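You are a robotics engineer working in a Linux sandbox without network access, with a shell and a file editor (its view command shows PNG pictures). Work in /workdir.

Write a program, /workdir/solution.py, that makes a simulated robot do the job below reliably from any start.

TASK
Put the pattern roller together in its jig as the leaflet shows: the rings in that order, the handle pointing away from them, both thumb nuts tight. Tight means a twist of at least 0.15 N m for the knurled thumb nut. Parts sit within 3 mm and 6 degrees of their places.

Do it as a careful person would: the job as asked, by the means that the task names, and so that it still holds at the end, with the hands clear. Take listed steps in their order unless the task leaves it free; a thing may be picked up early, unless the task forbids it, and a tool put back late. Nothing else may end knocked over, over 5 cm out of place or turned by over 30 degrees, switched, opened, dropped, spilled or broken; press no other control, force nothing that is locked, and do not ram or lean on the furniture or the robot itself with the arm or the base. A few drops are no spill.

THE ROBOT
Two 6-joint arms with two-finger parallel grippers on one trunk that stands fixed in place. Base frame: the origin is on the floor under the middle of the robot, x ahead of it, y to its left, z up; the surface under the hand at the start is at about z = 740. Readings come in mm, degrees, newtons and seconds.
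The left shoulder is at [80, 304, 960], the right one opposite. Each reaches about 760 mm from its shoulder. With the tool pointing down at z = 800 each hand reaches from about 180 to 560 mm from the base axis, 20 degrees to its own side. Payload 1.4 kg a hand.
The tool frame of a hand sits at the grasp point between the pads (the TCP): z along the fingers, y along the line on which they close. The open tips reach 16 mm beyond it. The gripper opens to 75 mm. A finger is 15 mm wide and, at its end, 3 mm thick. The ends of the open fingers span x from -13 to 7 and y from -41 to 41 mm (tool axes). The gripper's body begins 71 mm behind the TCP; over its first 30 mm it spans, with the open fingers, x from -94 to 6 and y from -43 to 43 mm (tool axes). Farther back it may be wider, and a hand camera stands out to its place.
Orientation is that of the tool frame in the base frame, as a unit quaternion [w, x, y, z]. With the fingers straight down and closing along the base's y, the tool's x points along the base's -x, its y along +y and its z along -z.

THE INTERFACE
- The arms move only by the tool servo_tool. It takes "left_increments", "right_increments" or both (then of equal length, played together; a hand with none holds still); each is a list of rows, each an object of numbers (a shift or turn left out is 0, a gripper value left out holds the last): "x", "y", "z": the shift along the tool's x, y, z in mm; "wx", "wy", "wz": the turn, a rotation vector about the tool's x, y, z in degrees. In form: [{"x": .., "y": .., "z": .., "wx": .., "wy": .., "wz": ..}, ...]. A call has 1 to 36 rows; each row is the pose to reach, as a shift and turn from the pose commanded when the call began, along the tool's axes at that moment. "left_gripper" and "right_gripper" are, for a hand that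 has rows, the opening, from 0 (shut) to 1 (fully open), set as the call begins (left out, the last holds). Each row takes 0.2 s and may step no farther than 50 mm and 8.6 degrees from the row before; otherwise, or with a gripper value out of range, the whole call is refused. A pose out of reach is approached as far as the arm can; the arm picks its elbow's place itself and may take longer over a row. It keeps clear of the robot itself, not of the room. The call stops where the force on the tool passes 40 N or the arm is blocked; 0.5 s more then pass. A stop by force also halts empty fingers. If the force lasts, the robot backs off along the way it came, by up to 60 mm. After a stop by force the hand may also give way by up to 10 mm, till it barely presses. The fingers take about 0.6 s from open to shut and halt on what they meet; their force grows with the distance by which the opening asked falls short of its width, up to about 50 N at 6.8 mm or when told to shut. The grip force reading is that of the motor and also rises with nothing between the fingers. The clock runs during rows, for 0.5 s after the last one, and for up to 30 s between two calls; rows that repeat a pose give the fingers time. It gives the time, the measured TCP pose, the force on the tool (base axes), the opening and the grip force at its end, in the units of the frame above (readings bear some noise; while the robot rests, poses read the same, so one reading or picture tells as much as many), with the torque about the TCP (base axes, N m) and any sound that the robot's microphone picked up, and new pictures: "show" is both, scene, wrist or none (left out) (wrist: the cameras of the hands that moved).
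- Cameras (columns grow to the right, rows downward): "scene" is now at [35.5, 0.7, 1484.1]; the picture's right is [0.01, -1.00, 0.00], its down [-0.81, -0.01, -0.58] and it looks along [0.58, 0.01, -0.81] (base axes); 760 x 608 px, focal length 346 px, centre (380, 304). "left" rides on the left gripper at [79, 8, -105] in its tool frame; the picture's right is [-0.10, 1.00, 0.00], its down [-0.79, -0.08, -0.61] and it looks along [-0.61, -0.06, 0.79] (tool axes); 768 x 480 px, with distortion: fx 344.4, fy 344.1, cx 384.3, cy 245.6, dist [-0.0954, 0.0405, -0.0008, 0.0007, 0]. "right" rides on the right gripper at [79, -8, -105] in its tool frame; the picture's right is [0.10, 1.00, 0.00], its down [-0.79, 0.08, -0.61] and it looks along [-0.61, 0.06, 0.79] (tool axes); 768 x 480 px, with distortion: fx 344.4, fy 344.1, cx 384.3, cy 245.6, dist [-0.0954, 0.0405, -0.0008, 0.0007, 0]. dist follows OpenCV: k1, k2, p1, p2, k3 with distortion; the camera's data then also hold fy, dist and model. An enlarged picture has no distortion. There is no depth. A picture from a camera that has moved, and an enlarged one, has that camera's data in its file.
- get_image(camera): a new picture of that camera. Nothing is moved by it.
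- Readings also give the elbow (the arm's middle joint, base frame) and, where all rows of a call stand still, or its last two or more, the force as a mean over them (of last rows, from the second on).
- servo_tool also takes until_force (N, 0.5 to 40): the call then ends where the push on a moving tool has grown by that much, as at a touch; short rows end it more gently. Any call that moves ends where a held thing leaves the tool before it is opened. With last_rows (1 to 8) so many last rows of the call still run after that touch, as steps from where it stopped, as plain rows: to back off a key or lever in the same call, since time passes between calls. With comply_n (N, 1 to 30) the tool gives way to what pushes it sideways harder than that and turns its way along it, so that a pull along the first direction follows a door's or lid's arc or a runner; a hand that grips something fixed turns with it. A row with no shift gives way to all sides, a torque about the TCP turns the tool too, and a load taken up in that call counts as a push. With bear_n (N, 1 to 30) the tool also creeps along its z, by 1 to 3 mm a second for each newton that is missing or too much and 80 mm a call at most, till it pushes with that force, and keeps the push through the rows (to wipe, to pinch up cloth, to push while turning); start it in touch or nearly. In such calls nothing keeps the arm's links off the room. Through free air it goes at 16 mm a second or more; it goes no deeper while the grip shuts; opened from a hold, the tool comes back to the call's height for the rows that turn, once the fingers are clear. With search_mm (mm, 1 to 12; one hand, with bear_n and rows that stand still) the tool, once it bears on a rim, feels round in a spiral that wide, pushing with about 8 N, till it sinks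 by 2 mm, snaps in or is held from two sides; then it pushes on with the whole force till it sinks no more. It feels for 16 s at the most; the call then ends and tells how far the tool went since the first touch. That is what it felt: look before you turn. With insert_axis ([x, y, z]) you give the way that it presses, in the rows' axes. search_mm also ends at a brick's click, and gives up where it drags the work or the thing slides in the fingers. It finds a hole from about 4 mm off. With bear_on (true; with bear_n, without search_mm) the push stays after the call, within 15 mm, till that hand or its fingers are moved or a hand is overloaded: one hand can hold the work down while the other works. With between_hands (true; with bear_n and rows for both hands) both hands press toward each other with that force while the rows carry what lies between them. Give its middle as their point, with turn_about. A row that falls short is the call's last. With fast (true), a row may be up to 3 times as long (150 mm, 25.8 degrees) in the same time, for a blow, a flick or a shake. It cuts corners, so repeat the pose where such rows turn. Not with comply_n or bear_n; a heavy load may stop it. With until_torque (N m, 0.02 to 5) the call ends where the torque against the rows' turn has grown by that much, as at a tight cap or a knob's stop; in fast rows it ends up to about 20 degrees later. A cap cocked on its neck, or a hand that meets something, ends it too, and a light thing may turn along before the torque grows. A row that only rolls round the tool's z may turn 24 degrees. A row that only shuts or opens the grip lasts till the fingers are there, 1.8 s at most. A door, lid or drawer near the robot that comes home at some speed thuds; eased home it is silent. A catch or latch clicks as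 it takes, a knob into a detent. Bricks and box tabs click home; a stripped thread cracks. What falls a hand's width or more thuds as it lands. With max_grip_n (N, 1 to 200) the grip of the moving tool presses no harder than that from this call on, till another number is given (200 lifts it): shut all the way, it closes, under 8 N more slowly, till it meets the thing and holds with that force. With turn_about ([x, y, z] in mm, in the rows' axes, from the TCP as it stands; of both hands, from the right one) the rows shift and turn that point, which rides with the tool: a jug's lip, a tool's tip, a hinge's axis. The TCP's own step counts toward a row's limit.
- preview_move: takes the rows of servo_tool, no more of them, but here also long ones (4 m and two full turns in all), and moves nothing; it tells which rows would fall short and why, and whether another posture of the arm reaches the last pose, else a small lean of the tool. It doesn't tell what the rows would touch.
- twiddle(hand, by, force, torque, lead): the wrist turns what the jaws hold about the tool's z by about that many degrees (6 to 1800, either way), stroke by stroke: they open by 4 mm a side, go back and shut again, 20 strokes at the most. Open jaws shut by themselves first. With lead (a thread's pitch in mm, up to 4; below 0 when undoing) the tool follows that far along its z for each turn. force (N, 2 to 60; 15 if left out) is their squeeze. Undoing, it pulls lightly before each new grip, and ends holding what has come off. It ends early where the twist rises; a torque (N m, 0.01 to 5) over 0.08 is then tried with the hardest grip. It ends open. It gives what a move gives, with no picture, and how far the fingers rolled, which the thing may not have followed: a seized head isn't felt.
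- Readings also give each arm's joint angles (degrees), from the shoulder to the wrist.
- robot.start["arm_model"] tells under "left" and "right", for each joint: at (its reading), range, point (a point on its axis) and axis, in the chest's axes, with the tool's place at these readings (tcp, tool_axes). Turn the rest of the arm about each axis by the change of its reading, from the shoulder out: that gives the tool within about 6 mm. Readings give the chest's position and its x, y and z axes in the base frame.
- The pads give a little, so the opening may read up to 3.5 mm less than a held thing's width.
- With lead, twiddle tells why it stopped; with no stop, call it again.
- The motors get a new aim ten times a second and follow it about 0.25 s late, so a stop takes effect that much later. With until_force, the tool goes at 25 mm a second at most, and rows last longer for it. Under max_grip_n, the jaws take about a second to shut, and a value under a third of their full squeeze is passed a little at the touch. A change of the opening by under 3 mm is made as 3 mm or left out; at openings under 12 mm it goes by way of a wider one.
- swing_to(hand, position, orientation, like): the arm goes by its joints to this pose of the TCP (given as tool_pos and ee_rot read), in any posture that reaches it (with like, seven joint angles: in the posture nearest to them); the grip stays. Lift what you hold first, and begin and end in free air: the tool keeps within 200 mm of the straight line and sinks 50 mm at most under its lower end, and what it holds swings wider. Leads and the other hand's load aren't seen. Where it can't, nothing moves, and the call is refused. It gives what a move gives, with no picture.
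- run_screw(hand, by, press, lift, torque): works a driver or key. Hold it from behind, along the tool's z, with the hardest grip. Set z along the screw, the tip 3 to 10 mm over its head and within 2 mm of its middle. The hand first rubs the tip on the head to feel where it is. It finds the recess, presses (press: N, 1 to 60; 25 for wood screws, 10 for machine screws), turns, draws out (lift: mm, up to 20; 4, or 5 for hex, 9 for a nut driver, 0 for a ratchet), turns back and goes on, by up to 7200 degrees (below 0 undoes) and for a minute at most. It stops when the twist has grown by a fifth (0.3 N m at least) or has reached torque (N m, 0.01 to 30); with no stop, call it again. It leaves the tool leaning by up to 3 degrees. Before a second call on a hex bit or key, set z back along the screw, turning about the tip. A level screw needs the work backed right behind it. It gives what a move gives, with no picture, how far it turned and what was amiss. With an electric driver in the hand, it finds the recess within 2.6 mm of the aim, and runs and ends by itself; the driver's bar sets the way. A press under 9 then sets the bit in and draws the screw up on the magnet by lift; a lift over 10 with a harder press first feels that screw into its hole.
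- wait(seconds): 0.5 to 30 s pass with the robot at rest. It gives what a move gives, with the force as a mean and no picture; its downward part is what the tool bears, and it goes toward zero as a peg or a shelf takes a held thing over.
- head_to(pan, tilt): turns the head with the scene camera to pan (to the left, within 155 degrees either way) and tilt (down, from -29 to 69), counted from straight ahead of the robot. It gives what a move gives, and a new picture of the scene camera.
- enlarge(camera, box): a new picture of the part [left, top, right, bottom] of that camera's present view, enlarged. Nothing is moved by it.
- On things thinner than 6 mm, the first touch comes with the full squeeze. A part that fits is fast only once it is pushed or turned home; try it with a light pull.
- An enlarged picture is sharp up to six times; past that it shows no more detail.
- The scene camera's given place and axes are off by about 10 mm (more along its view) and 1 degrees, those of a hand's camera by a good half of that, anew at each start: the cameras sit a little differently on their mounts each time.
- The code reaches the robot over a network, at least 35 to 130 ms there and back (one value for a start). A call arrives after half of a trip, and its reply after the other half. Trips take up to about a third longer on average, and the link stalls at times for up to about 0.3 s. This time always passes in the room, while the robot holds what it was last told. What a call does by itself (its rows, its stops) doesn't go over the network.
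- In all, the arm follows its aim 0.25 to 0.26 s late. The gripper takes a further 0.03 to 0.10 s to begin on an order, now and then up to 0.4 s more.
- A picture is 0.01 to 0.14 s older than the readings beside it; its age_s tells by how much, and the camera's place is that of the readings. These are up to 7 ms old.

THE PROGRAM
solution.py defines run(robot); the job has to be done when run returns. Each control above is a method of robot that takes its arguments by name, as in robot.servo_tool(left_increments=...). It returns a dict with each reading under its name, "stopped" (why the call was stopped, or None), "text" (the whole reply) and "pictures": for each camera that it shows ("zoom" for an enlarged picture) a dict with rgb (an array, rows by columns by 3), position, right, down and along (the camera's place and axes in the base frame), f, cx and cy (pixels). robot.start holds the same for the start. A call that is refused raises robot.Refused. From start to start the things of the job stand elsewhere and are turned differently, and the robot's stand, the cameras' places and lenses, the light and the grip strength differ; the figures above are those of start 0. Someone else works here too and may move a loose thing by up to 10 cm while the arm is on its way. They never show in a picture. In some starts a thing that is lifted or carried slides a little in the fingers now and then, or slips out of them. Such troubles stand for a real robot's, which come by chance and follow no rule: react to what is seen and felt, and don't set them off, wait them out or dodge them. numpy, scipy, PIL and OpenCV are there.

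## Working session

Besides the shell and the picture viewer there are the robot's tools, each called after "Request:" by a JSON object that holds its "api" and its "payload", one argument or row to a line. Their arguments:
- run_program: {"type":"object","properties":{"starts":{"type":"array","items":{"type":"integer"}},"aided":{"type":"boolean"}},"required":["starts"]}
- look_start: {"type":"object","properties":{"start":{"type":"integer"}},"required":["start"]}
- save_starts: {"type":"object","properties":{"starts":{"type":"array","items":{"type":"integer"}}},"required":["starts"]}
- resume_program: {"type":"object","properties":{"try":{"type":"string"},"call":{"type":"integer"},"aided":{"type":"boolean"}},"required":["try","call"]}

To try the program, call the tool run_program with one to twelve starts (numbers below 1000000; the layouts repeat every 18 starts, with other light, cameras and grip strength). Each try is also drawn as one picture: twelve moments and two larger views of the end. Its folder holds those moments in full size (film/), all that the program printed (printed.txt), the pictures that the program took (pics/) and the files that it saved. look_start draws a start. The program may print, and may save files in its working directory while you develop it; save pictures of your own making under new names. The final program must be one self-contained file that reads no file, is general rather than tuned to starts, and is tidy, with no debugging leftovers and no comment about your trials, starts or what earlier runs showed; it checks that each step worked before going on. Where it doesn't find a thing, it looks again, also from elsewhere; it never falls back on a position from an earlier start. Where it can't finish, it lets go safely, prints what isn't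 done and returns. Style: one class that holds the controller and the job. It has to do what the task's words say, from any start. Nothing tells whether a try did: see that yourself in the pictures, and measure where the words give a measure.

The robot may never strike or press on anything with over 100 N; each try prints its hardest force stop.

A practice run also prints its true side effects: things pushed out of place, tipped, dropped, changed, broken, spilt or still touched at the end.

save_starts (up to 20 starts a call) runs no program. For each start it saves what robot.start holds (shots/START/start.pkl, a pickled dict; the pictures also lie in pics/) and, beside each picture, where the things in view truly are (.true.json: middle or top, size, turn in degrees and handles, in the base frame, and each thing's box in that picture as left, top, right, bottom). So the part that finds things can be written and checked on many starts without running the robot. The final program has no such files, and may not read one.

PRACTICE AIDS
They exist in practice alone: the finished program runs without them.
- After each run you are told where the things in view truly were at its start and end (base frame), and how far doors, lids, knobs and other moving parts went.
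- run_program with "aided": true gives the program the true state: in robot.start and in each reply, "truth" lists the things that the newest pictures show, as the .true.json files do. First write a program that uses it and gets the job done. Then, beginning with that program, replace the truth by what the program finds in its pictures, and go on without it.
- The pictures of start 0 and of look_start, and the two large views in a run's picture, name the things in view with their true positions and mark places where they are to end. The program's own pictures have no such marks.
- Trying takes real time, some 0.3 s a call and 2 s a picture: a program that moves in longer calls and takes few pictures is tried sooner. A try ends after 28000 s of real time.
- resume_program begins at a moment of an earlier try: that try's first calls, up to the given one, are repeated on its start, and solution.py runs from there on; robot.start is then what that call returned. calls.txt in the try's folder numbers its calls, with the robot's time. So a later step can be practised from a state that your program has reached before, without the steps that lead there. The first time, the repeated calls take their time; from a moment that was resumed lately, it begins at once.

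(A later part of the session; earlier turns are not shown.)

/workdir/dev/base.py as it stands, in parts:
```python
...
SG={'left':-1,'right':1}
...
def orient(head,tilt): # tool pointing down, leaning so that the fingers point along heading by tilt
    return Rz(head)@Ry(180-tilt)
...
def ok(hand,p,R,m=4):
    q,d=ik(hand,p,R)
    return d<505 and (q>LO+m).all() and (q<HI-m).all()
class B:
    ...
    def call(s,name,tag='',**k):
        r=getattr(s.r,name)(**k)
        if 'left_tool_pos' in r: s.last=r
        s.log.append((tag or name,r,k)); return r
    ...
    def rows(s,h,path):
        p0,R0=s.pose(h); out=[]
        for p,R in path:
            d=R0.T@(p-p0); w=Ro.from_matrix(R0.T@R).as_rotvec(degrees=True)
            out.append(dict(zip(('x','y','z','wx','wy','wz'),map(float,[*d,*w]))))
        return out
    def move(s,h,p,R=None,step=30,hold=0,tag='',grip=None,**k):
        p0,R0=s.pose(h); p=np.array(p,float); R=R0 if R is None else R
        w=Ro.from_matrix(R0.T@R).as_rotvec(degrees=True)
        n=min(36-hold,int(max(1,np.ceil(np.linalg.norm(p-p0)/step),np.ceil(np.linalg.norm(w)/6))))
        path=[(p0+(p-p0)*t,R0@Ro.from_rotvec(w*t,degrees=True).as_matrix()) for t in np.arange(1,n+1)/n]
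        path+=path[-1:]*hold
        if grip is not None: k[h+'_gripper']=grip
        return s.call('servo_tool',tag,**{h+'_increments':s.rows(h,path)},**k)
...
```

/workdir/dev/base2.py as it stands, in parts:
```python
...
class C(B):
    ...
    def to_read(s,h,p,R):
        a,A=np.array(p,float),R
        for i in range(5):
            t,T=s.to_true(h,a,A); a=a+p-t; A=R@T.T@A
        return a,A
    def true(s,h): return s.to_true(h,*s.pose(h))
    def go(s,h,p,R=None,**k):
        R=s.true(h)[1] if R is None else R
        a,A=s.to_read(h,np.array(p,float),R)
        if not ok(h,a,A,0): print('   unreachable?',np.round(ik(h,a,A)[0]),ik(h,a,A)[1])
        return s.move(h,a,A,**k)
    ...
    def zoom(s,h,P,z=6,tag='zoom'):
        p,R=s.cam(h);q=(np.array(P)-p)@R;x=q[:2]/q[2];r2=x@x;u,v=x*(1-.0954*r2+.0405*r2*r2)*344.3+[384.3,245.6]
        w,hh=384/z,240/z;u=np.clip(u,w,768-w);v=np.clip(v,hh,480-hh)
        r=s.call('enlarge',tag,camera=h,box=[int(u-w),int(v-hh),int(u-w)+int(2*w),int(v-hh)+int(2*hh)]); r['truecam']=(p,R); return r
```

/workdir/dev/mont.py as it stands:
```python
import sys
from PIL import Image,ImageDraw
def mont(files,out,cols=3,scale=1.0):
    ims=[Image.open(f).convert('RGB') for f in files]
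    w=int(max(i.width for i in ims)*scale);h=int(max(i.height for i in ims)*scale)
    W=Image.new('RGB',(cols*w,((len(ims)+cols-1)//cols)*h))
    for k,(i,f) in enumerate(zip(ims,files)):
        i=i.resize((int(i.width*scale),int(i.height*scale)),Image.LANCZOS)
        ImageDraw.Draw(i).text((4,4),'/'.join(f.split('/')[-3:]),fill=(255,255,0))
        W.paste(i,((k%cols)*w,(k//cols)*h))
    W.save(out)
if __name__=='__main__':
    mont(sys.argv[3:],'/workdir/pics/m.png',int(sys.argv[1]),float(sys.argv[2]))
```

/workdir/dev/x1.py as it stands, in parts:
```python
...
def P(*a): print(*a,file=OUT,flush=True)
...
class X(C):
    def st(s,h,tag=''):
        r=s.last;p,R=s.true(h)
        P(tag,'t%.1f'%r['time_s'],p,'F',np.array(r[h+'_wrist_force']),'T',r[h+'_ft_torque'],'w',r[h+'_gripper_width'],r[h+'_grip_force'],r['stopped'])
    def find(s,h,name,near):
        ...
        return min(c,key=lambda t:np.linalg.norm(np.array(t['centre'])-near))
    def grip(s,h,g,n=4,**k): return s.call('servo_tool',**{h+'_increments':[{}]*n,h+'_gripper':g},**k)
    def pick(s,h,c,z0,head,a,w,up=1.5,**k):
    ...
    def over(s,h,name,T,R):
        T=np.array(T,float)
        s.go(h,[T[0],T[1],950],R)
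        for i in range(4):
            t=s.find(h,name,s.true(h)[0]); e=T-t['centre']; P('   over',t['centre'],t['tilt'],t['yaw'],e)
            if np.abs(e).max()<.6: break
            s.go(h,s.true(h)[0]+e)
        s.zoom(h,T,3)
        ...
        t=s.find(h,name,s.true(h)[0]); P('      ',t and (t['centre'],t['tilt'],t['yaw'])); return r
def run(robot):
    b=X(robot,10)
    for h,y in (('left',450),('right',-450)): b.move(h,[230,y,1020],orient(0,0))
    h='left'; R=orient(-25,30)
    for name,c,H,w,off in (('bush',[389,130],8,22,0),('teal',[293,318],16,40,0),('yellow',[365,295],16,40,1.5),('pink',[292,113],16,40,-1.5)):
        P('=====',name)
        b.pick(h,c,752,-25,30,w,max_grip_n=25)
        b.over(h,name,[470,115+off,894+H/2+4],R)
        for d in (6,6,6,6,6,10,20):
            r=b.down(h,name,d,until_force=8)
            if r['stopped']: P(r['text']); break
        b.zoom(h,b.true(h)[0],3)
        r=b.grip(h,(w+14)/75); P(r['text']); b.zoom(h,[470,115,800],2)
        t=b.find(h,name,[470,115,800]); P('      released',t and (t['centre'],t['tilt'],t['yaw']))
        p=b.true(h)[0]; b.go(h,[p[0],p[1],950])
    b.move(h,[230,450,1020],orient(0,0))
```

View /workdir/pics/m.png

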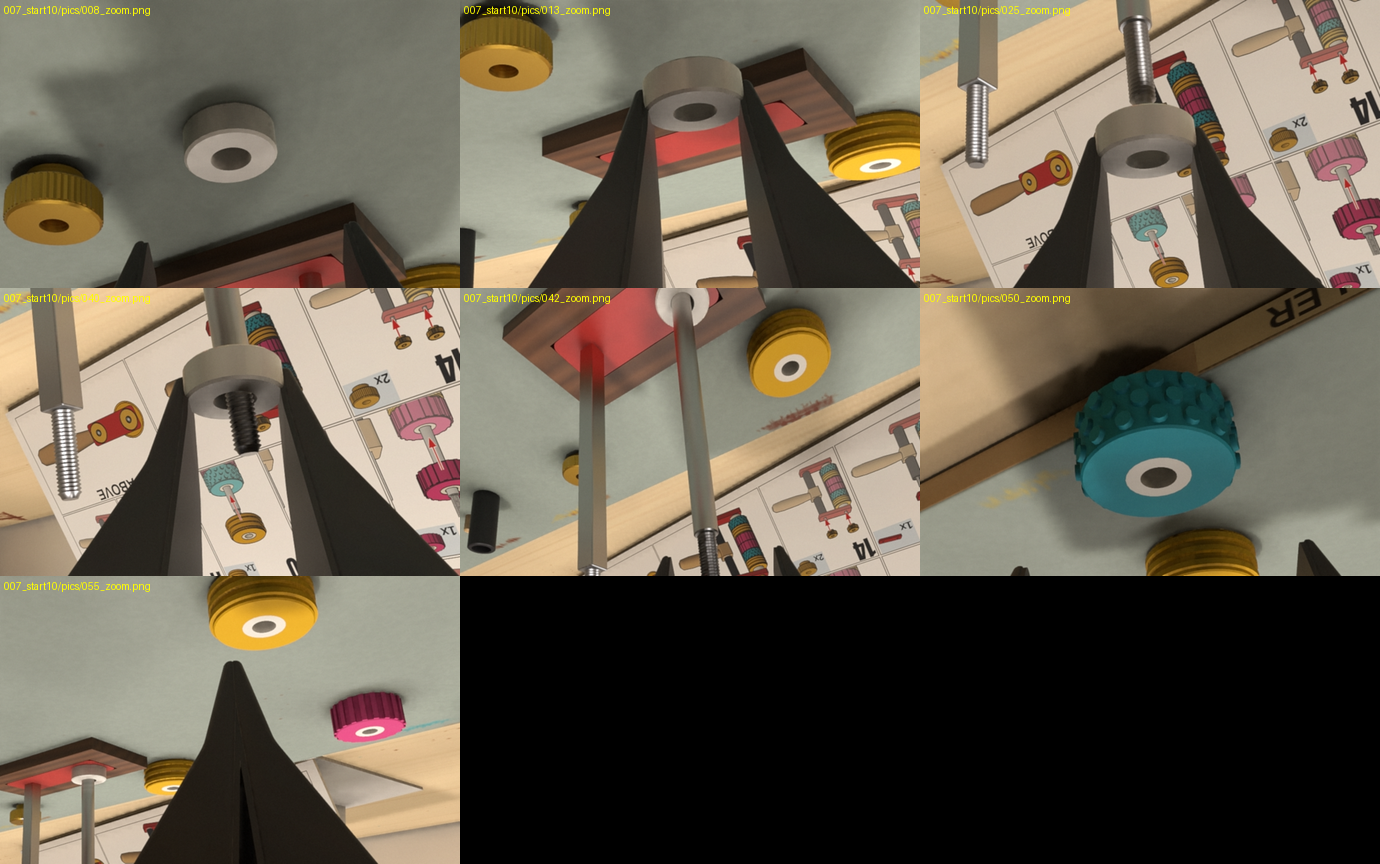

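```bash
cd /workdir; python3 - <<'EOF'
s=open('dev/x1.py').read()
s=s[:s.index('def run(robot)')]
s=s.replace("def grip(s,h,g","""def choose(s,h,c,z0,rod,leans=(25,30,20,35,15,40,10,45,5,0)):
        def heads(p,a,zs):
            h0=np.degrees(np.arctan2(p[1]+SG[h]*300,p[0]-60))
            for d in (0,10,-10,20,-20,30,-30,40,-40,50,-50,60,-60):
                R=orient(h0+d,a)
                if all(ok(h,*s.to_read(h,np.array([p[0],p[1],z]),R),2) for z in zs): return h0+d
        for a in leans:
            h1=heads(c,a,(z0+17,930));h2=heads(rod,a,(930,870))
            if h1 is not None and h2 is not None: return a,h1,h2
    def grip(s,h,g""").replace("950","930")
open('dev/xlib.py','w').write(s)
EOF
cat > dev/x2.py <<'EOF'
def run(robot):
    b=X(robot,10)
    for h,y in (('left',450),('right',-450)): b.move(h,[230,y,1020],orient(0,0))
    J=[('left','teal',[293,318],16,40,(0,0)),('left','yellow',[365,295],16,40,(1.5,0)),('left','pink',[292,113],16,40,(0,1.5)),('left','bush',[389,130],8,22,(-1.5,0)),('left','pink',[510,289],16,40,(-1.5,0)),('left','teal',[560,365],16,40,(0,-1.5)),
       ('right','sleeve',[454,-111],44,18,(0,1.5)),('right','sleeve',[516,-93],44,18,(2,0))]
    for h,name,c,H,w,off in J:
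        rod=[470,115 if h=='left' else 65]
        z0=752+(H-14 if H>20 else 0)
        ch=b.choose(h,c,z0,rod); P('=====',name,ch)
        if ch is None: continue
        a,h1,h2=ch;R=orient(h2,a)
        b.pick(h,c,z0,h1,a,w,max_grip_n=25)
        if b.last[h+'_gripper_width']<5: continue
        if H>20: b.go(h,b.true(h)[0]+[0,0,25])
        b.over(h,name,[rod[0],rod[1],894+H/2+3],R)
        for i,d in enumerate((8,8,5)):
            t=b.find(h,name,b.true(h)[0]); e=np.r_[np.array(rod)+np.array(off)*(i>0)-t['centre'][:2],-d]
            b.go(h,b.true(h)[0]+e,step=2); b.st(h,'down'); t=b.find(h,name,b.true(h)[0]); P('      ',t['centre'],t['tilt'])
        b.zoom(h,b.true(h)[0],3)
        r=b.grip(h,(w+14)/75); P([l for l in r['text'].split('\n') if 'sound' in l]); b.zoom(h,b.true(h)[0],3)
        p=b.true(h)[0]; b.go(h,[p[0],p[1],930]); b.move(h,[230,-SG[h]*450,1020],orient(0,0))
        r=b.call('get_image',camera='scene');T=r['truth']; T=T['things'] if isinstance(T,dict) else T
        P('   released',[(t['name'],t['centre'],t['tilt']) for t in T if np.hypot(t['centre'][0]-rod[0],t['centre'][1]-rod[1])<30])
EOF
sed -i 's/s.go(h,\[T\[0\],T\[1\],930\],R)/s.go(h,[T[0],T[1],max(930,s.true(h)[0][2])],R)/' dev/xlib.py
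cat dev/base.py dev/calib.txt dev/base2.py dev/xlib.py dev/x2.py > solution.py
```

```text
(no output)
```

Request:
{"api": "run_program", "payload": {
  "starts": [10],
  "aided": true
}}

```text
start 10: the program ran to its end; ended at 213 s after 227 calls; force stops 0; side effects: none; picture: runs/008_start10/film.png
truly, at the start (base frame, mm): white bush middle [287.0, -65.0, 756.0], turned -73.0 degrees; teal pattern ring middle [293.0, 318.0, 760.0], turned 14.0 degrees; yellow pattern ring middle [527.0, 142.0, 760.0], turned 45.0 degrees; pink pattern ring middle [510.0, 289.0, 760.0], turned 116.0 degrees; pink pattern ring middle [292.0, 113.0, 760.0], turned 31.0 degrees; teal pattern ring middle [560.0, 365.0, 760.0], turned -143.0 degrees; yellow pattern ring middle [365.0, 295.0, 760.0], turned 149.0 degrees; white bush middle [389.0, 130.0, 756.0], turned 130.0 degrees; black sleeve middle [516.0, -93.0, 774.0], turned 14.0 degrees; black sleeve middle [454.0, -111.0, 774.0], turned -18.0 degrees; wooden handle middle [525.0, -268.0, 764.0], turned -44.0 degrees; side plate middle [400.0, -130.0, 761.0], turned -87.0 degrees; knurled thumb nut middle [529.0, -6.0, 759.0], turned 78.0 degrees; knurled thumb nut middle [379.0, 83.0, 759.0], turned 61.0 degrees; roller frame middle [470.0, 90.0, 823.0], turned -90.0 degrees; roller project board middle [435.0, 70.0, 753.0], turned -90.0 degrees
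truly, at the end (base frame, mm): white bush middle [287.0, -65.0, 756.0], turned -73.0 degrees; teal pattern ring middle [293.0, 318.0, 760.0], turned 14.0 degrees; yellow pattern ring middle [527.0, 142.0, 760.0], turned 45.0 degrees; pink pattern ring middle [470.0, 115.0, 808.0], turned 93.0 degrees; pink pattern ring middle [470.0, 115.0, 784.0], turned 48.0 degrees; teal pattern ring middle [468.0, 115.0, 881.0], turned -174.0 degrees; yellow pattern ring middle [470.0, 115.0, 768.0], turned 118.0 degrees; white bush middle [470.0, 116.0, 796.0], turned 124.0 degrees; black sleeve middle [470.0, 65.0, 782.0], turned 60.0 degrees; black sleeve middle [427.0, -88.0, 760.0], turned 52.0 degrees; wooden handle middle [525.0, -268.0, 764.0], turned -44.0 degrees; side plate middle [400.0, -130.0, 761.0], turned -87.0 degrees; knurled thumb nut middle [529.0, -6.0, 759.0], turned 78.0 degrees; knurled thumb nut middle [379.0, 83.0, 759.0], turned 61.0 degrees
```

```bash
cd /workdir; cat runs/008_start10/out.txt | cut -c1-200 | grep -v '^down\|^lift\|^shut'; python3 dev/mont.py 5 0.4 runs/008_start10/pics/*_zoom.png
```

```text
===== teal (25, np.float64(4.417509351535072), np.float64(-24.28582515565129))
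===== yellow (25, np.float64(-0.9391909457355799), np.float64(-24.28582515565129))
   over [472.0, 117.0, 921.0] 1 126.0 [ -2.  -2. -16.]
   over [471.0, 116.0, 907.0] 1 126.0 [-1. -1. -2.]
   over [470.0, 115.0, 904.0] 1 126.0 [0. 0. 1.]
   over [469.0, 115.0, 904.0] 1 126.0 [1. 0. 1.]
       [469.0, 115.0, 899.0] 1
       [471.0, 114.0, 891.0] 1
       [472.0, 115.0, 886.0] 1
[]
   released [('yellow pattern ring', [470.0, 115.0, 768.0], 0)]
===== pink (25, np.float64(-38.87001195281145), np.float64(-24.28582515565129))
   over [473.0, 115.0, 924.0] 1 47.0 [ -3.   0. -19.]
   over [470.0, 116.0, 904.0] 1 47.0 [ 0. -1.  1.]
   over [471.0, 115.0, 906.0] 1 47.0 [-1.  0. -1.]
   over [469.0, 115.0, 904.0] 1 47.0 [1. 0. 1.]
       [469.0, 114.0, 898.0] 1
       [470.0, 115.0, 890.0] 1
       [470.0, 116.0, 887.0] 1
[]
   released [('pink pattern ring', [470.0, 115.0, 784.0], 0), ('yellow pattern ring', [470.0, 115.0, 768.0], 0)]
===== bush (25, np.float64(-27.326182216159914), np.float64(-24.28582515565129))
   over [474.0, 113.0, 917.0] 0 132.0 [ -4.   2. -16.]
   over [469.0, 115.0, 900.0] 0 132.0 [1. 0. 1.]
   over [470.0, 115.0, 902.0] 0 133.0 [ 0.  0. -1.]
   over [470.0, 115.0, 901.0] 0 133.0 [0. 0. 0.]
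       [469.0, 115.0, 894.0] 0
       [469.0, 115.0, 886.0] 0
       [469.0, 115.0, 881.0] 0
[]
   released [('pink pattern ring', [470.0, 115.0, 784.0], 0), ('yellow pattern ring', [470.0, 115.0, 768.0], 0), ('white bush', [470.0, 116.0, 796.0], 0)]
===== pink (25, np.float64(-1.400284639205647), np.float64(-24.28582515565129))
   over [473.0, 115.0, 925.0] 1 93.0 [ -3.   0. -20.]
   over [469.0, 117.0, 904.0] 1 94.0 [ 1. -2.  1.]
   over [471.0, 115.0, 905.0] 1 94.0 [-1.  0.  0.]
   over [470.0, 114.0, 905.0] 1 94.0 [0. 1. 0.]
       [470.0, 114.0, 898.0] 1
       [468.0, 115.0, 889.0] 1
       [469.0, 115.0, 885.0] 1
[]
   released [('pink pattern ring', [468.0, 115.0, 881.0], 1), ('pink pattern ring', [470.0, 115.0, 784.0], 0), ('yellow pattern ring', [470.0, 115.0, 768.0], 0), ('white bush', [470.0, 116.0, 796.0], 
===== teal (25, np.float64(7.406912128495229), np.float64(-24.28582515565129))
   over [470.0, 114.0, 924.0] 1 -175.0 [  0.   1. -19.]
   over [470.0, 115.0, 905.0] 1 -175.0 [0. 0. 0.]
       [471.0, 116.0, 897.0] 1
       [478.0, 115.0, 897.0] 1
       [464.0, 115.0, 882.0] 3
[]
   released [('pink pattern ring', [470.0, 115.0, 808.0], 0), ('pink pattern ring', [470.0, 115.0, 784.0], 0), ('teal pattern ring', [468.0, 115.0, 881.0], 1), ('yellow pattern ring', [470.0, 115.0, 7
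===== sleeve (30, np.float64(25.626821360282538), np.float64(41.67687955486456))
===== sleeve (30, np.float64(24.415548347685462), np.float64(41.67687955486456))
   over [470.0, 70.0, 931.0] 1 31.0 [  0.  -5. -12.]
   over [468.0, 64.0, 916.0] 1 31.0 [2. 1. 3.]
   over [471.0, 66.0, 921.0] 1 31.0 [-1. -1. -2.]
   over [470.0, 64.0, 916.0] 1 31.0 [0. 1. 3.]
       [470.0, 64.0, 911.0] 1
       [471.0, 66.0, 905.0] 1
       [472.0, 65.0, 898.0] 1
[]
   released [('black sleeve', [470.0, 65.0, 782.0], 0)]
```

View /workdir/pics/m.png

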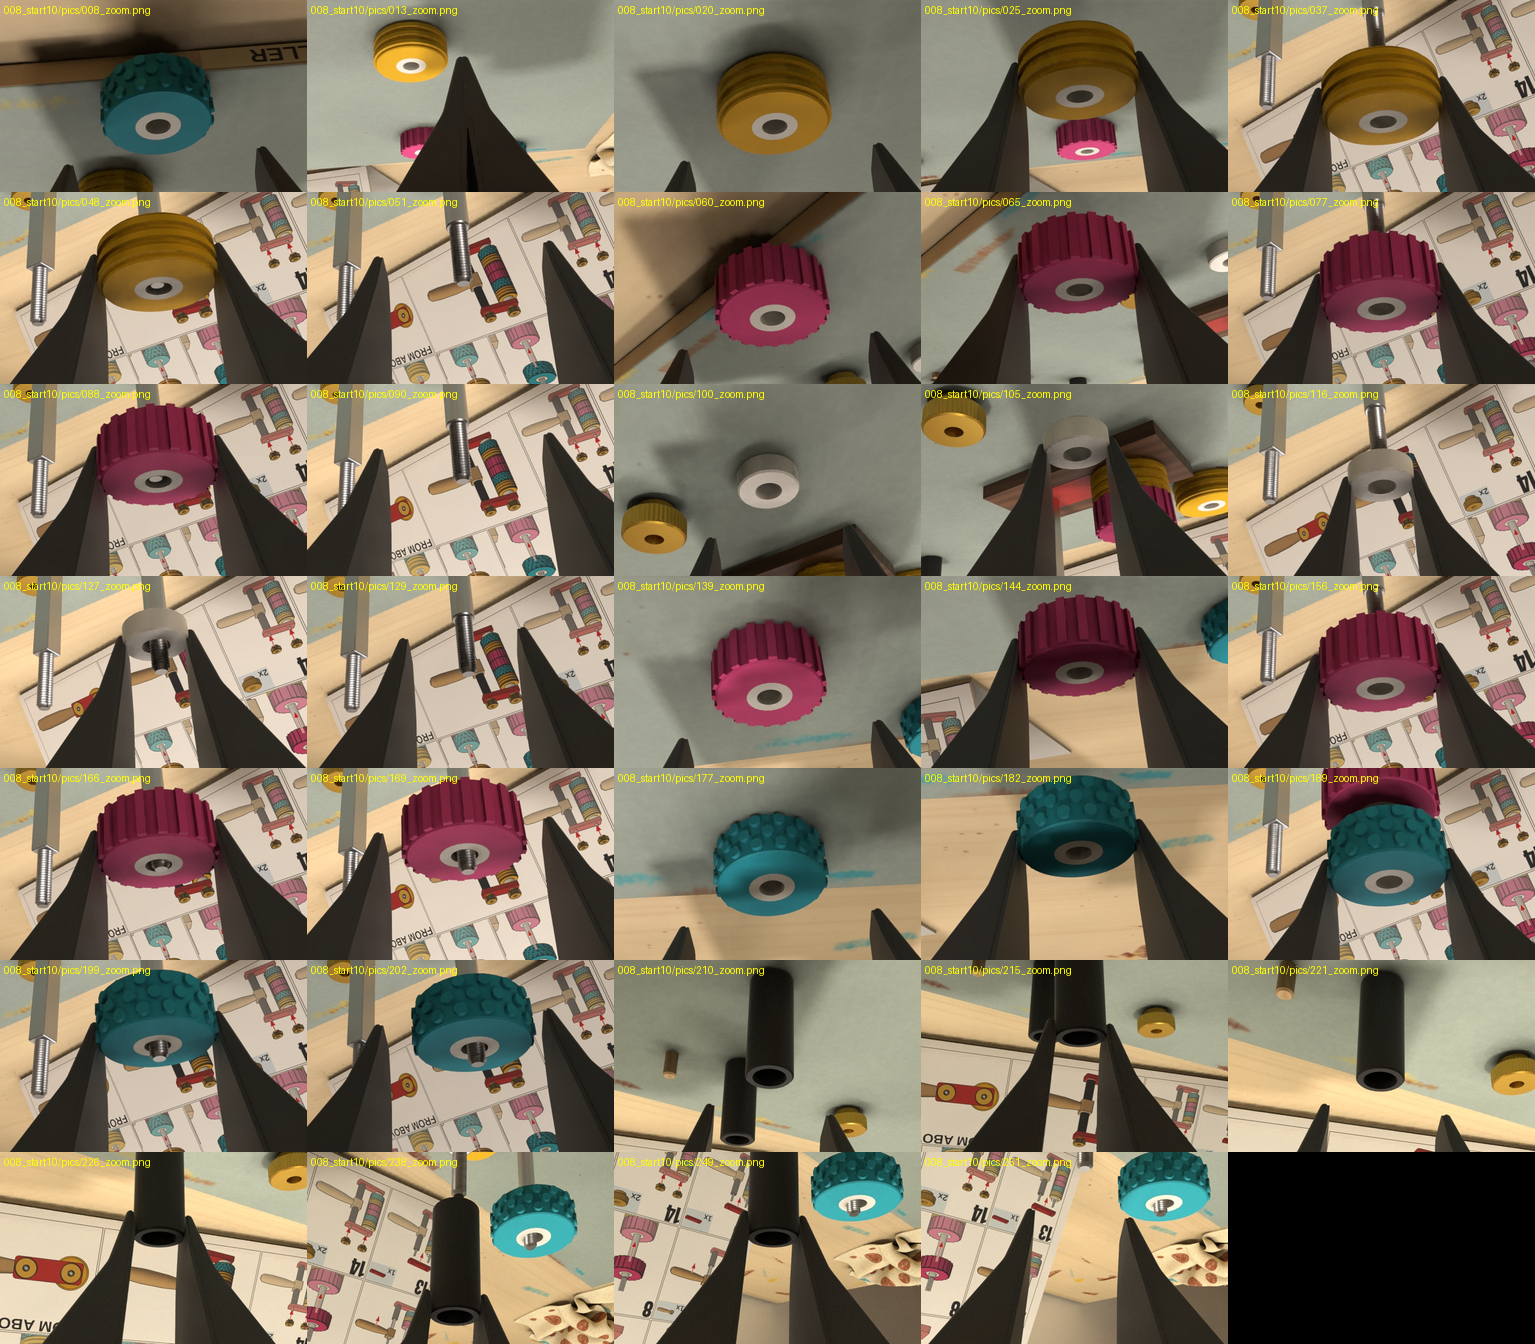

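```bash
cd /workdir; cat runs/008_start10/out.txt | cut -c1-170 | grep '^==\|^down\|^lift\|^shut'; sed -n 1,16p runs/008_start10/calls.txt | cut -c1-250; sed -n 183,200p runs/008_start10/calls.txt | cut -c1-250; cat runs/008_start10/printed.txt
```

```text
===== teal (25, np.float64(4.417509351535072), np.float64(-24.28582515565129))
down t9.7 [291.9 317.8 796.6] F [0.4 1.2 1.4] T [0.02, 0.0, 0.01] w 61.9 0.0 None
shut t13.9 [292.3 318.6 796.4] F [ 0.4 -0.8  0.1] T [-0.01, 0.01, 0.02] w 0.0 30.4 None
lift t15.1 [292.  318.3 824.7] F [ 0.2  0.5 -2.3] T [-0.01, -0.06, -0.02] w 0.0 30.4 None
===== yellow (25, np.float64(-0.9391909457355799), np.float64(-24.28582515565129))
down t23.1 [364.5 294.7 770.5] F [-2.   0.5  0.5] T [-0.01, 0.02, -0.02] w 61.9 0.1 None
shut t25.9 [364.5 294.9 770.1] F [0.2 0.3 0.7] T [-0.01, 0.01, -0.03] w 37.6 22.7 None
lift t27.1 [365.3 295.1 799.8] F [ 2.8 -1.  -1.9] T [0.01, -0.03, -0.02] w 37.6 22.2 None
down t36.6 [466.4 114.8 906. ] F [ 1.1 -0.3  1.1] T [0.03, 0.08, -0.01] w 37.6 22.6 None
down t38.4 [468.2 115.  899.1] F [-2.4  0.7  0.2] T [0.06, 0.03, 0.01] w 37.6 22.8 None
down t39.9 [469.2 115.7 893.4] F [ 0.8 -0.1  0.8] T [0.03, 0.05, 0.03] w 37.6 22.2 None
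===== pink (25, np.float64(-38.87001195281145), np.float64(-24.28582515565129))
down t54.9 [290.6 113.6 770.9] F [-0.1 -0.5  1.3] T [0.01, 0.01, 0.01] w 61.5 0.0 None
shut t57.5 [290.9 113.4 769.8] F [ 0.1 -0.1  0.3] T [-0.01, -0.03, 0.01] w 36.8 24.3 None
lift t58.7 [290.6 113.3 798.7] F [ 2.4 -1.2 -1.9] T [-0.05, 0.0, -0.05] w 36.8 24.8 None
down t67.9 [466.6 114.8 905.5] F [ 1.2  0.3 -0.3] T [-0.01, 0.06, -0.04] w 36.8 22.4 None
down t69.8 [467.8 116.1 897. ] F [ 1.5 -1.2  1.4] T [0.02, 0.05, -0.02] w 36.8 22.4 None
down t71.2 [468.  117.3 894. ] F [-0.6 -0.9  1.3] T [-0.01, 0.03, 0.0] w 36.8 21.7 None
===== bush (25, np.float64(-27.326182216159914), np.float64(-24.28582515565129))
down t86.1 [386.4 130.1 772.1] F [0.7 1.1 2. ] T [-0.03, 0.04, -0.05] w 42.8 0.1 None
shut t88.7 [387.  129.9 771.4] F [ 0.1 -0.2  0.9] T [-0.01, 0.06, -0.01] w 19.5 25.3 None
lift t89.9 [387.9 131.8 800.6] F [ 0.5  0.2 -2.8] T [-0.01, -0.03, -0.01] w 19.5 26.0 None
down t97.6 [465.4 114.7 907.7] F [ 2.2 -0.3  1.4] T [-0.03, 0.02, -0.03] w 19.5 26.0 None
down t99.5 [466.  114.9 898.8] F [-0.3  0.9  0.9] T [-0.01, 0.03, -0.02] w 19.5 25.2 None
down t100.9 [464.8 114.6 894.1] F [0.1 1.  1.6] T [-0.01, 0.05, 0.0] w 19.5 25.6 None
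===== pink (25, np.float64(-1.400284639205647), np.float64(-24.28582515565129))
down t115.8 [508.1 289.8 769.3] F [-2.6 -0.6  1.2] T [0.06, 0.05, 0.02] w 62.6 0.1 None
shut t118.5 [508.  289.3 768.7] F [ 0.5  0.1 -0.3] T [0.01, -0.01, 0.01] w 37.6 23.2 None
lift t119.7 [508.  289.2 796.8] F [-0.3  0.4 -1.7] T [-0.02, -0.02, 0.0] w 37.6 23.0 None
down t128.8 [466.9 115.  905.3] F [-0.3  0.6  1.2] T [0.0, 0.08, 0.01] w 37.6 23.3 None
down t130.6 [465.6 116.3 896. ] F [ 2.1 -1.5 -0.6] T [0.0, 0.06, 0.03] w 37.6 22.8 None
down t132.1 [465.9 116.3 892.1] F [-0.3 -0.2  1.5] T [0.03, 0.03, 0.02] w 37.6 22.7 None
===== teal (25, np.float64(7.406912128495229), np.float64(-24.28582515565129))
down t146.9 [560.5 364.6 771.3] F [-0.8  0.3  1.5] T [-0.01, -0.01, -0.05] w 61.5 0.0 None
shut t149.5 [560.1 365.4 770.9] F [ 0.3 -0.1  0.9] T [0.0, 0.0, 0.0] w 37.6 23.3 None
lift t150.8 [558.4 363.9 798.2] F [ 0.8  0.1 -1.9] T [-0.02, -0.03, -0.01] w 37.6 23.0 None
down t157.8 [470.7 115.7 906.7] F [ 2.1 -1.9  4.7] T [-0.02, 0.08, 0.01] w 37.6 23.3 None
down t159.6 [475.7 112.4 905.5] F [0.4 1.3 9.6] T [0.02, 0.06, -0.01] w 37.6 23.1 None
down t161.5 [462.8 113.2 892.5] F [ 7.5 -3.1  0.3] T [0.1, 0.04, 0.02] w 37.6 22.9 None
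===== sleeve (30, np.float64(25.626821360282538), np.float64(41.67687955486456))
down t176.7 [ 450.7 -111.   802.9] F [0.1 0.  1.5] T [-0.03, 0.08, 0.09] w 39.9 0.0 None
shut t179.3 [ 451.  -111.4  802.9] F [0.5 0.7 0.6] T [-0.02, 0.01, 0.03] w 17.2 20.9 None
lift t180.3 [ 451.  -111.8  831.2] F [-1.  -0.2 -3. ] T [0.01, -0.06, -0.02] w 17.2 21.1 None
===== sleeve (30, np.float64(24.415548347685462), np.float64(41.67687955486456))
down t188.4 [513.2 -94.1 802. ] F [1.2 0.1 1.4] T [-0.03, 0.03, 0.02] w 39.9 0.1 None
shut t191.0 [514.  -94.6 801.2] F [-0.8 -0.4  0.8] T [0.03, 0.02, 0.02] w 16.8 26.3 None
lift t192.0 [514.6 -94.1 828.8] F [ 1.2  1.1 -2.5] T [0.04, -0.01, -0.03] w 16.8 27.0 None
down t201.8 [469.3  61.2 940.4] F [4.7 4.  2.3] T [-0.06, 0.0, -0.05] w 16.8 25.4 None
down t203.8 [471.3  62.8 935.1] F [5.7 5.5 2.2] T [-0.07, 0.05, 0.0] w 16.8 25.5 None
down t205.2 [472.2  61.4 927.2] F [2.7 2.1 1.1] T [-0.05, 0.08, -0.03] w 16.8 26.5 None
1 2.2 s servo_tool
2 3.5 s servo_tool
3 4.7 s servo_tool
4 6.3 s servo_tool
5 7.9 s servo_tool
6 8.7 s servo_tool
7 8.8 s enlarge
8 9.7 s servo_tool
9 13.9 s servo_tool
10 15.1 s servo_tool
11 15.2 s enlarge
12 16.6 s servo_tool
13 17.5 s servo_tool
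14 18.7 s servo_tool
15 20.3 s servo_tool
16 21.3 s servo_tool
183 172.7 s servo_tool
184 174.1 s servo_tool
185 174.9 s servo_tool
186 175.0 s enlarge
187 176.7 s servo_tool
188 179.3 s servo_tool
189 180.3 s servo_tool
190 180.4 s enlarge
191 182.5 s servo_tool
192 183.3 s servo_tool
193 184.6 s servo_tool
194 186.0 s servo_tool
195 186.8 s servo_tool
196 186.9 s enlarge
197 188.4 s servo_tool
198 191.0 s servo_tool
199 192.0 s servo_tool
200 192.1 s enlarge
```

```bash
cd /workdir; cat >> dev/xlib.py <<'EOF'
    def path(s,h,poses,tag='',**k):
        return s.call('servo_tool',tag,**{h+'_increments':s.rows(h,[s.to_read(h,np.array(p,float),R) for p,R in poses])},**k)
    def extra(s):
        return [l for l in s.last['text'].split('\n') if not l.startswith(('left','right','time','chest','head'))]
def things(r):
    T=r['truth']; return T['things'] if isinstance(T,dict) else T
EOF
cat > dev/x3.py <<'EOF'
def run(robot):
    T=things(robot.start); fr=[t for t in T if 'frame' in t['name']][0]['centre']
    b=X(robot,10 if fr[1]==90 else 8)
    for h,y in (('left',450),('right',-450)): b.move(h,[230,y,1020],orient(0,0))
    T=things(b.call('get_image',camera='scene'))
    h='left'
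    for x,y,hd,a in ((292,318,4,25),(292,318,4,15),(292,318,-60,25),(250,200,-20,0),(220,200,-20,-20),(330,318,0,40)):
        R=orient(hd,a); path=[b.to_read(h,np.array([x,y,z],float),R) for z in (900,840,820,800,790,780,770)]
        r=robot.preview_move(left_increments=b.rows(h,path)); P(x,y,hd,a,list(r),r['text'])
    pl=[t for t in T if 'plate' in t['name']][0]
    h='right';a=40
    b.pick(h,pl['centre'],757,93,a,26,up=1,max_grip_n=30)
    R=orient(90,a)
    b.over(h,'plate',[fr[0],fr[1],894+4+3],R)
    for d in (4,4,4,6,6):
        t=b.find(h,'plate',b.true(h)[0]); e=np.r_[np.array(fr[:2])-t['centre'][:2],-d]
        b.go(h,b.true(h)[0]+e,step=2); b.st(h,'down'); t=b.find(h,'plate',b.true(h)[0]); P('      ',t['centre'],t['tilt'],t['yaw'],b.extra())
    b.zoom(h,b.true(h)[0],2)
    b.grip(h,40/75); t=b.find(h,'plate',b.true(h)[0]); P('  released',t)
    p=b.true(h)[0]; b.go(h,[p[0],p[1],930]); b.move(h,[230,-450,1020],orient(0,0))
    nut=max([t for t in T if 'nut' in t['name']],key=lambda t:t['centre'][1]-t['centre'][0]*.3)
    h='left'; rod=[fr[0],fr[1]+25]
    a,h1,h2=b.choose(h,nut['centre'],756,rod,(30,25,35,20,40)); P(a,h1,h2)
    b.pick(h,nut['centre'],756,h1,a,24,up=1,max_grip_n=20)
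    ok_=[d for d in range(-120,90,5) if ok(h,*b.to_read(h,np.array([rod[0],rod[1],900.]),orient(d,a)),2)]; P(ok_)
    hi,lo=max(ok_),min(ok_); hi=min(hi,h2+50); lo=max(lo,h2-50)
    b.over(h,'nut',[rod[0],rod[1],894+7+3],orient(hi,a))
    for d in (2,2,2,2):
        t=b.find(h,'nut',b.true(h)[0]); e=np.r_[np.array(rod)-t['centre'][:2],-d]
        b.go(h,b.true(h)[0]+e,step=2); b.st(h,'down'); t=b.find(h,'nut',b.true(h)[0]); P('      ',t,b.extra())
    b.zoom(h,b.true(h)[0],4)
    p,R=b.true(h); c=np.array(t['centre'],float); off=R.T@(c-p); c[:2]=rod
    for k in range(30):
        hs=np.linspace(hi,lo,int((hi-lo)/7)+2)
        b.path(h,[(c-orient(d,a)@off,orient(d,a)) for d in hs[1:]],until_torque=.25); b.st(h,'turn')
        t=b.find(h,'nut',b.true(h)[0]); P('      ',t['centre'],t['tilt'],t['yaw'],b.extra())
        if k%6==0: b.zoom(h,b.true(h)[0],4)
        b.grip(h,36/75,n=2); t=b.find(h,'nut',b.true(h)[0]); P('      open',t['centre'],t['tilt'],t['yaw'],b.extra())
        c[2]=t['centre'][2]-.5
        b.path(h,[(c-orient(d,a)@off,orient(d,a)) for d in hs[::-1][1:]])
        b.grip(h,0,n=1)
    b.grip(h,36/75,n=2)
    p=b.true(h)[0]; b.go(h,[p[0],p[1],930]); b.move(h,[230,450,1020],orient(0,0))
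    P(b.call('get_image',camera='scene')['truth'])
EOF
cat dev/base.py dev/calib.txt dev/base2.py dev/xlib.py dev/x3.py > solution.py
```

```text
(no output)
```

Request:
{"api": "run_program", "payload": {
  "starts": [8],
  "aided": true
}}

```text
start 8: the program crashed; ended at 317 s after 242 calls; force stops 0; side effects: none; picture: runs/009_start8/film.png
truly, at the start (base frame, mm): white bush middle [461.0, 165.0, 756.0], turned 72.0 degrees; teal pattern ring middle [363.0, 411.0, 756.0], turned 51.0 degrees; yellow pattern ring middle [559.0, 190.0, 760.0], turned 53.0 degrees; pink pattern ring middle [466.0, 228.0, 760.0], turned -166.0 degrees; pink pattern ring middle [521.0, 107.0, 760.0], turned -2.0 degrees; teal pattern ring middle [459.0, 383.0, 760.0], turned 168.0 degrees; yellow pattern ring middle [278.0, 213.0, 757.0], turned 60.0 degrees; white bush middle [504.0, -38.0, 756.0], turned -153.0 degrees; black sleeve middle [315.0, -235.0, 774.0], turned 92.0 degrees; black sleeve middle [540.0, -146.0, 774.0], turned 84.0 degrees; wooden handle middle [479.0, -258.0, 764.0], turned 58.0 degrees; side plate middle [400.0, -180.0, 761.0], turned -87.0 degrees; knurled thumb nut middle [537.0, -104.0, 759.0], turned 68.0 degrees; knurled thumb nut middle [325.0, 13.0, 759.0], turned -92.0 degrees; roller frame middle [470.0, 40.0, 823.0], turned -90.0 degrees; roller project board middle [435.0, 20.0, 753.0], turned -90.0 degrees
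truly, at the end (base frame, mm): white bush middle [461.0, 165.0, 756.0], turned 72.0 degrees; yellow pattern ring middle [559.0, 190.0, 760.0], turned 53.0 degrees; pink pattern ring middle [466.0, 228.0, 760.0], turned -166.0 degrees; pink pattern ring middle [521.0, 107.0, 760.0], turned -2.0 degrees; teal pattern ring middle [459.0, 383.0, 760.0], turned 168.0 degrees; yellow pattern ring middle [278.0, 213.0, 757.0], turned 60.0 degrees; white bush middle [504.0, -38.0, 756.0], turned -153.0 degrees; black sleeve middle [315.0, -235.0, 774.0], turned 92.0 degrees; black sleeve middle [540.0, -146.0, 774.0], turned 84.0 degrees; wooden handle middle [479.0, -258.0, 764.0], turned 58.0 degrees; side plate middle [470.0, 40.0, 877.0], turned -91.0 degrees; knurled thumb nut middle [537.0, -104.0, 759.0], turned 68.0 degrees; knurled thumb nut middle [470.0, 65.0, 888.0], turned -130.0 degrees; roller frame middle [470.0, 40.0, 823.0], turned -90.0 degrees; roller project board middle [435.0, 20.0, 753.0], turned -90.0 degrees; roller leaflet middle [723.0, 53.0, 873.0], turned -97.0 degrees
Traceback (most recent call last):
  File "solution.py", line 186, in run
    b.path(h,[(c-orient(d,a)@off,orient(d,a)) for d in hs[::-1][1:]])
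    ~~~~~~^^^^^^^^^^^^^^^^^^^^^^^^^^^^^^^^^^^^^^^^^^^^^^^^^^^^^^^^^^^
  File "solution.py", line 142, in path
    return s.call('servo_tool',tag,**{h+'_increments':s.rows(h,[s.to_read(h,np.array(p,float),R) for p,R in poses])},**k)
           ~~~~~~^^^^^^^^^^^^^^^^^^^^^^^^^^^^^^^^^^^^^^^^^^^^^^^^^^^^^^^^^^^^^^^^^^^^^^^^^^^^^^^^^^^^^^^^^^^^^^^^^^^^^^^^
  File "solution.py", line 42, in call
    r=getattr(s.r,name)(**k)
Refused: row 1 steps farther than a row can; nothing moved
```

```bash
cd /workdir; cat runs/009_start8/out.txt | cut -c1-420 | head -62; echo ...; tail -32 runs/009_start8/out.txt | cut -c1-250;  python3 dev/mont.py 4 0.5 runs/009_start8/pics/*_zoom.png
```

```text
292 318 4 25 ['stopped', 'text', 'left hand would fall short', 'truth', 'pictures'] left hand would fall short: row 5, 6, 7 (row 5: the arm would meet the robot's body; short by 8.0 mm and 0.0 degrees; no clear posture reaches the last pose from here; it does with the tool turned by [-11.0, 9.0, -4.0] degrees about the base axes)
292 318 4 15 ['stopped', 'text', 'every row is in reach', 'truth', 'pictures'] every row is in reach
292 318 -60 25 ['stopped', 'text', 'every row is in reach', 'truth', 'pictures'] every row is in reach
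250 200 -20 0 ['stopped', 'text', 'every row is in reach', 'truth', 'pictures'] every row is in reach
220 200 -20 -20 ['stopped', 'text', 'every row is in reach', 'truth', 'pictures'] every row is in reach
330 318 0 40 ['stopped', 'text', 'every row is in reach', 'truth', 'pictures'] every row is in reach
down t12.9 [ 399.4 -186.   775.4] F [-1.4 -1.   1. ] T [-0.02, 0.02, 0.01] w 48.0 0.1 None
shut t15.1 [ 399.  -185.9  774.6] F [ 0.  -0.7  0. ] T [0.01, 0.01, 0.03] w 25.0 30.8 None
lift t16.2 [ 397.9 -186.1  802. ] F [ 0.4 -0.2 -2.8] T [0.02, -0.05, 0.0] w 25.0 29.9 None
   over [468.0, 47.0, 920.0] 0 -90.0 [  2.  -7. -19.]
   over [469.0, 39.0, 900.0] 1 -90.0 [1. 1. 1.]
   over [471.0, 40.0, 902.0] 0 -90.0 [-1.  0. -1.]
   over [470.0, 40.0, 899.0] 1 -90.0 [0. 0. 2.]
down t24.4 [469.4  33.7 911.9] F [-1.9 -0.7  0.3] T [-0.05, 0.05, -0.01] w 25.0 30.6 None
       [469.0, 39.0, 898.0] 0 -90.0 []
down t25.7 [469.9  35.2 908.2] F [-1.2  0.6  0.4] T [-0.04, 0.02, 0.0] w 25.0 30.2 None
       [471.0, 40.0, 895.0] 0 -90.0 []
down t26.9 [469.6  35.5 905.6] F [-0.1 -1.1  0.6] T [-0.05, 0.01, 0.0] w 25.0 30.2 None
       [471.0, 40.0, 892.0] 0 -90.0 []
down t28.4 [469.5  35.2 898.6] F [2.8 0.7 0.8] T [-0.02, 0.04, 0.02] w 25.0 30.0 None
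       [470.0, 40.0, 885.0] 0 -90.0 []
down t29.8 [468.7  35.3 892.2] F [-0.4 -1.5 -0.6] T [-0.02, 0.05, -0.02] w 25.0 29.9 None
       [470.0, 40.0, 879.0] 0 -90.0 []
  released {'name': 'side plate', 'centre': [470.0, 40.0, 876.0], 'size': [76.0, 26.0, 8.0], 'yaw': -90.0, 'tilt': 2, 'foot_top_z': [870.0, 882.0]}
30 -47.28231952330512 -29.820072565473758
down t45.5 [323.9  14.4 774.3] F [-0.7  0.1  1.9] T [0.05, 0.0, -0.05] w 46.1 0.0 None
shut t48.0 [323.4  15.  773.3] F [-0.3 -0.2 -0.2] T [0.02, 0.05, 0.04] w 23.0 18.6 None
lift t49.2 [323.3  15.4 802.7] F [-0.7 -0.1 -3.2] T [-0.02, -0.04, 0.01] w 23.0 19.1 None
[-120, -115, -110, -105, -100, -95, -90, -85, -80, -75, -70, -65, -60, -55, -50, -45, -40, -35, -30, -25, -20, -15, -10, -5, 0, 5, 10, 15, 20, 25, 30, 35, 40, 45, 50, 55, 60]
   over [470.0, 60.0, 918.0] 1 -26.0 [  0.   5. -14.]
   over [470.0, 64.0, 903.0] 1 -25.0 [0. 1. 1.]
   over [471.0, 65.0, 904.0] 1 -25.0 [-1.  0.  0.]
   over [470.0, 66.0, 904.0] 1 -25.0 [ 0. -1.  0.]
down t58.1 [469.7  66.3 916.6] F [-1.4  1.5 -0.7] T [-0.02, 0.0, -0.05] w 23.0 18.4 None
       {'name': 'knurled thumb nut', 'centre': [471.0, 65.0, 904.0], 'size': [24.0, 24.0, 14.0], 'yaw': -25.0, 'tilt': 1, 'foot_top_z': [896.0, 911.0]} []
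down t59.2 [468.3  66.8 914.3] F [ 2.5 -2.2  0.5] T [0.0, 0.04, -0.03] w 23.0 18.2 None
       {'name': 'knurled thumb nut', 'centre': [470.0, 66.0, 901.0], 'size': [24.0, 24.0, 14.0], 'yaw': -25.0, 'tilt': 1, 'foot_top_z': [894.0, 908.0]} []
down t60.2 [468.1  65.2 912.2] F [-0.6  0.8 -1. ] T [0.01, 0.03, 0.01] w 23.0 18.3 None
       {'name': 'knurled thumb nut', 'centre': [469.0, 65.0, 899.0], 'size': [24.0, 24.0, 14.0], 'yaw': -25.0, 'tilt': 1, 'foot_top_z': [892.0, 906.0]} []
down t61.3 [468.7  65.3 910.7] F [-3.4  1.   0.7] T [0.02, 0.06, -0.01] w 23.0 18.4 None
       {'name': 'knurled thumb nut', 'centre': [470.0, 64.0, 898.0], 'size': [24.0, 24.0, 14.0], 'yaw': -25.0, 'tilt': 1, 'foot_top_z': [891.0, 905.0]} []
turn t65.0 [471.5  65.8 910.8] F [-5.6  2.2 -1.8] T [0.01, -0.05, 0.06] w 23.0 18.0 None
       [472.0, 65.0, 898.0] 2 -125.0 []
      open [470.0, 65.0, 894.0] 0 -125.0 []
turn t74.8 [471.1  66.8 905.1] F [-6.1  2.3 -0.1] T [0.01, -0.05, 0.06] w 22.4 18.8 None
       [471.0, 66.0, 894.0] 1 134.0 []
      open [470.0, 65.0, 893.0] 0 135.0 []
turn t84.7 [471.5  65.8 906.8] F [-5.9  2.2  0.7] T [-0.01, -0.02, 0.08] w 21.4 18.5 None
       [473.0, 65.0, 893.0] 1 34.0 []
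      open [470.0, 65.0, 893.0] 0 35.0 []
turn t94.7 [470.6  67.9 903.7] F [-6.1  2.4 -0.2] T [0.05, -0.09, 0.06] w 21.8 19.9 None
       [471.0, 66.0, 894.0] 0 -59.0 []
      open [470.0, 65.0, 893.0] 0 -59.0 []
turn t104.6 [470.7  65.9 905.1] F [-4.9  0.   0.7] T [-0.01, -0.06, 0.09] w 21.4 18.5 None
       [471.0, 65.0, 893.0] 0 -149.0 []
      open [470.0, 65.0, 893.0] 0 -149.0 []
turn t114.6 [470.8  65.5 905.7] F [-8.   1.7  1. ] T [-0.03, -0.05, 0.1] w 21.4 16.8 None
       [471.0, 65.0, 892.0] 0 120.0 []
      open [470.0, 65.0, 892.0] 0 120.0 []
turn t124.6 [470.1  66.9 903.7] F [ 1.6 -0.7  0.3] T [0.01, 0.04, 0.05] w 21.4 18.7 None
       [471.0, 66.0, 893.0] 0 31.0 []
      open [470.0, 65.0, 892.0] 0 31.0 []
...
       [471.0, 65.0, 890.0] 0 -58.0 []
      open [470.0, 65.0, 890.0] 0 -58.0 []
turn t224.8 [469.9  65.8 902.1] F [-8.8  3.2 -0.2] T [0.08, -0.05, 0.09] w 21.8 17.4 None
       [471.0, 66.0, 890.0] 0 -150.0 []
      open [470.0, 65.0, 890.0] 0 -150.0 []
turn t234.9 [470.5  66.4 901.5] F [-7.1  2.   0.4] T [-0.06, -0.02, 0.07] w 21.4 18.7 None
       [471.0, 68.0, 890.0] 1 120.0 []
      open [470.0, 65.0, 889.0] 0 120.0 []
turn t244.9 [471.5  65.2 901. ] F [-7.9  3.2 -0.5] T [0.03, -0.05, 0.07] w 21.4 18.9 None
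       [472.0, 66.0, 889.0] 1 32.0 []
      open [470.0, 65.0, 889.0] 0 32.0 []
turn t254.9 [470.   65.7 901. ] F [-6.   1.  -0.3] T [0.07, -0.05, 0.12] w 21.4 18.9 None
       [470.0, 66.0, 889.0] 0 -59.0 []
      open [470.0, 65.0, 889.0] 0 -59.0 []
turn t264.7 [470.5  64.8 901.8] F [-6.5  1.4  0.2] T [-0.03, -0.03, 0.11] w 21.4 16.0 None
       [470.0, 65.0, 889.0] 0 -151.0 []
      open [470.0, 65.0, 889.0] 0 -151.0 []
turn t274.4 [470.8  67.7 900.4] F [-7.4  1.3  0.3] T [-0.03, -0.09, 0.04] w 21.4 19.6 None
       [471.0, 67.0, 889.0] 1 122.0 []
      open [470.0, 65.0, 888.0] 0 122.0 []
turn t284.2 [470.   67.  899.1] F [-8.4  2.6  0. ] T [-0.03, -0.04, 0.03] w 21.4 18.8 None
       [470.0, 67.0, 888.0] 1 32.0 []
      open [470.0, 65.0, 888.0] 0 32.0 []
turn t294.4 [470.9  65.  900.6] F [-6.8  1.8  1.4] T [0.01, -0.08, 0.08] w 21.4 19.5 None
       [471.0, 65.0, 888.0] 0 -61.0 []
      open [470.0, 65.0, 888.0] 0 -61.0 []
turn t306.8 [471.4  63.6 900.8] F [-1.4  0.  -0.2] T [0.0, -0.04, 0.01] w 0.0 18.0 stopped in row 15 (left hand): the held thing left the tool; the commanded pose is now the measured one
       [470.0, 77.0, 888.0] 5 -130.0 ['stopped in row 15 (left hand): the held thing left the tool; the commanded pose is now the measured one']
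      open [467.0, 65.0, 888.0] 1 -130.0 []
turn t315.8 [469.4  67.  900.1] F [-0.4  0.2  0.6] T [0.03, -0.01, -0.01] w 0.0 16.3 stopped in row 3 (left hand): the held thing left the tool; the commanded pose is now the measured one
       [456.0, 65.0, 888.0] 6 -130.0 ['stopped in row 3 (left hand): the held thing left the tool; the commanded pose is now the measured one']
      open [470.0, 65.0, 888.0] 0 -130.0 []
```

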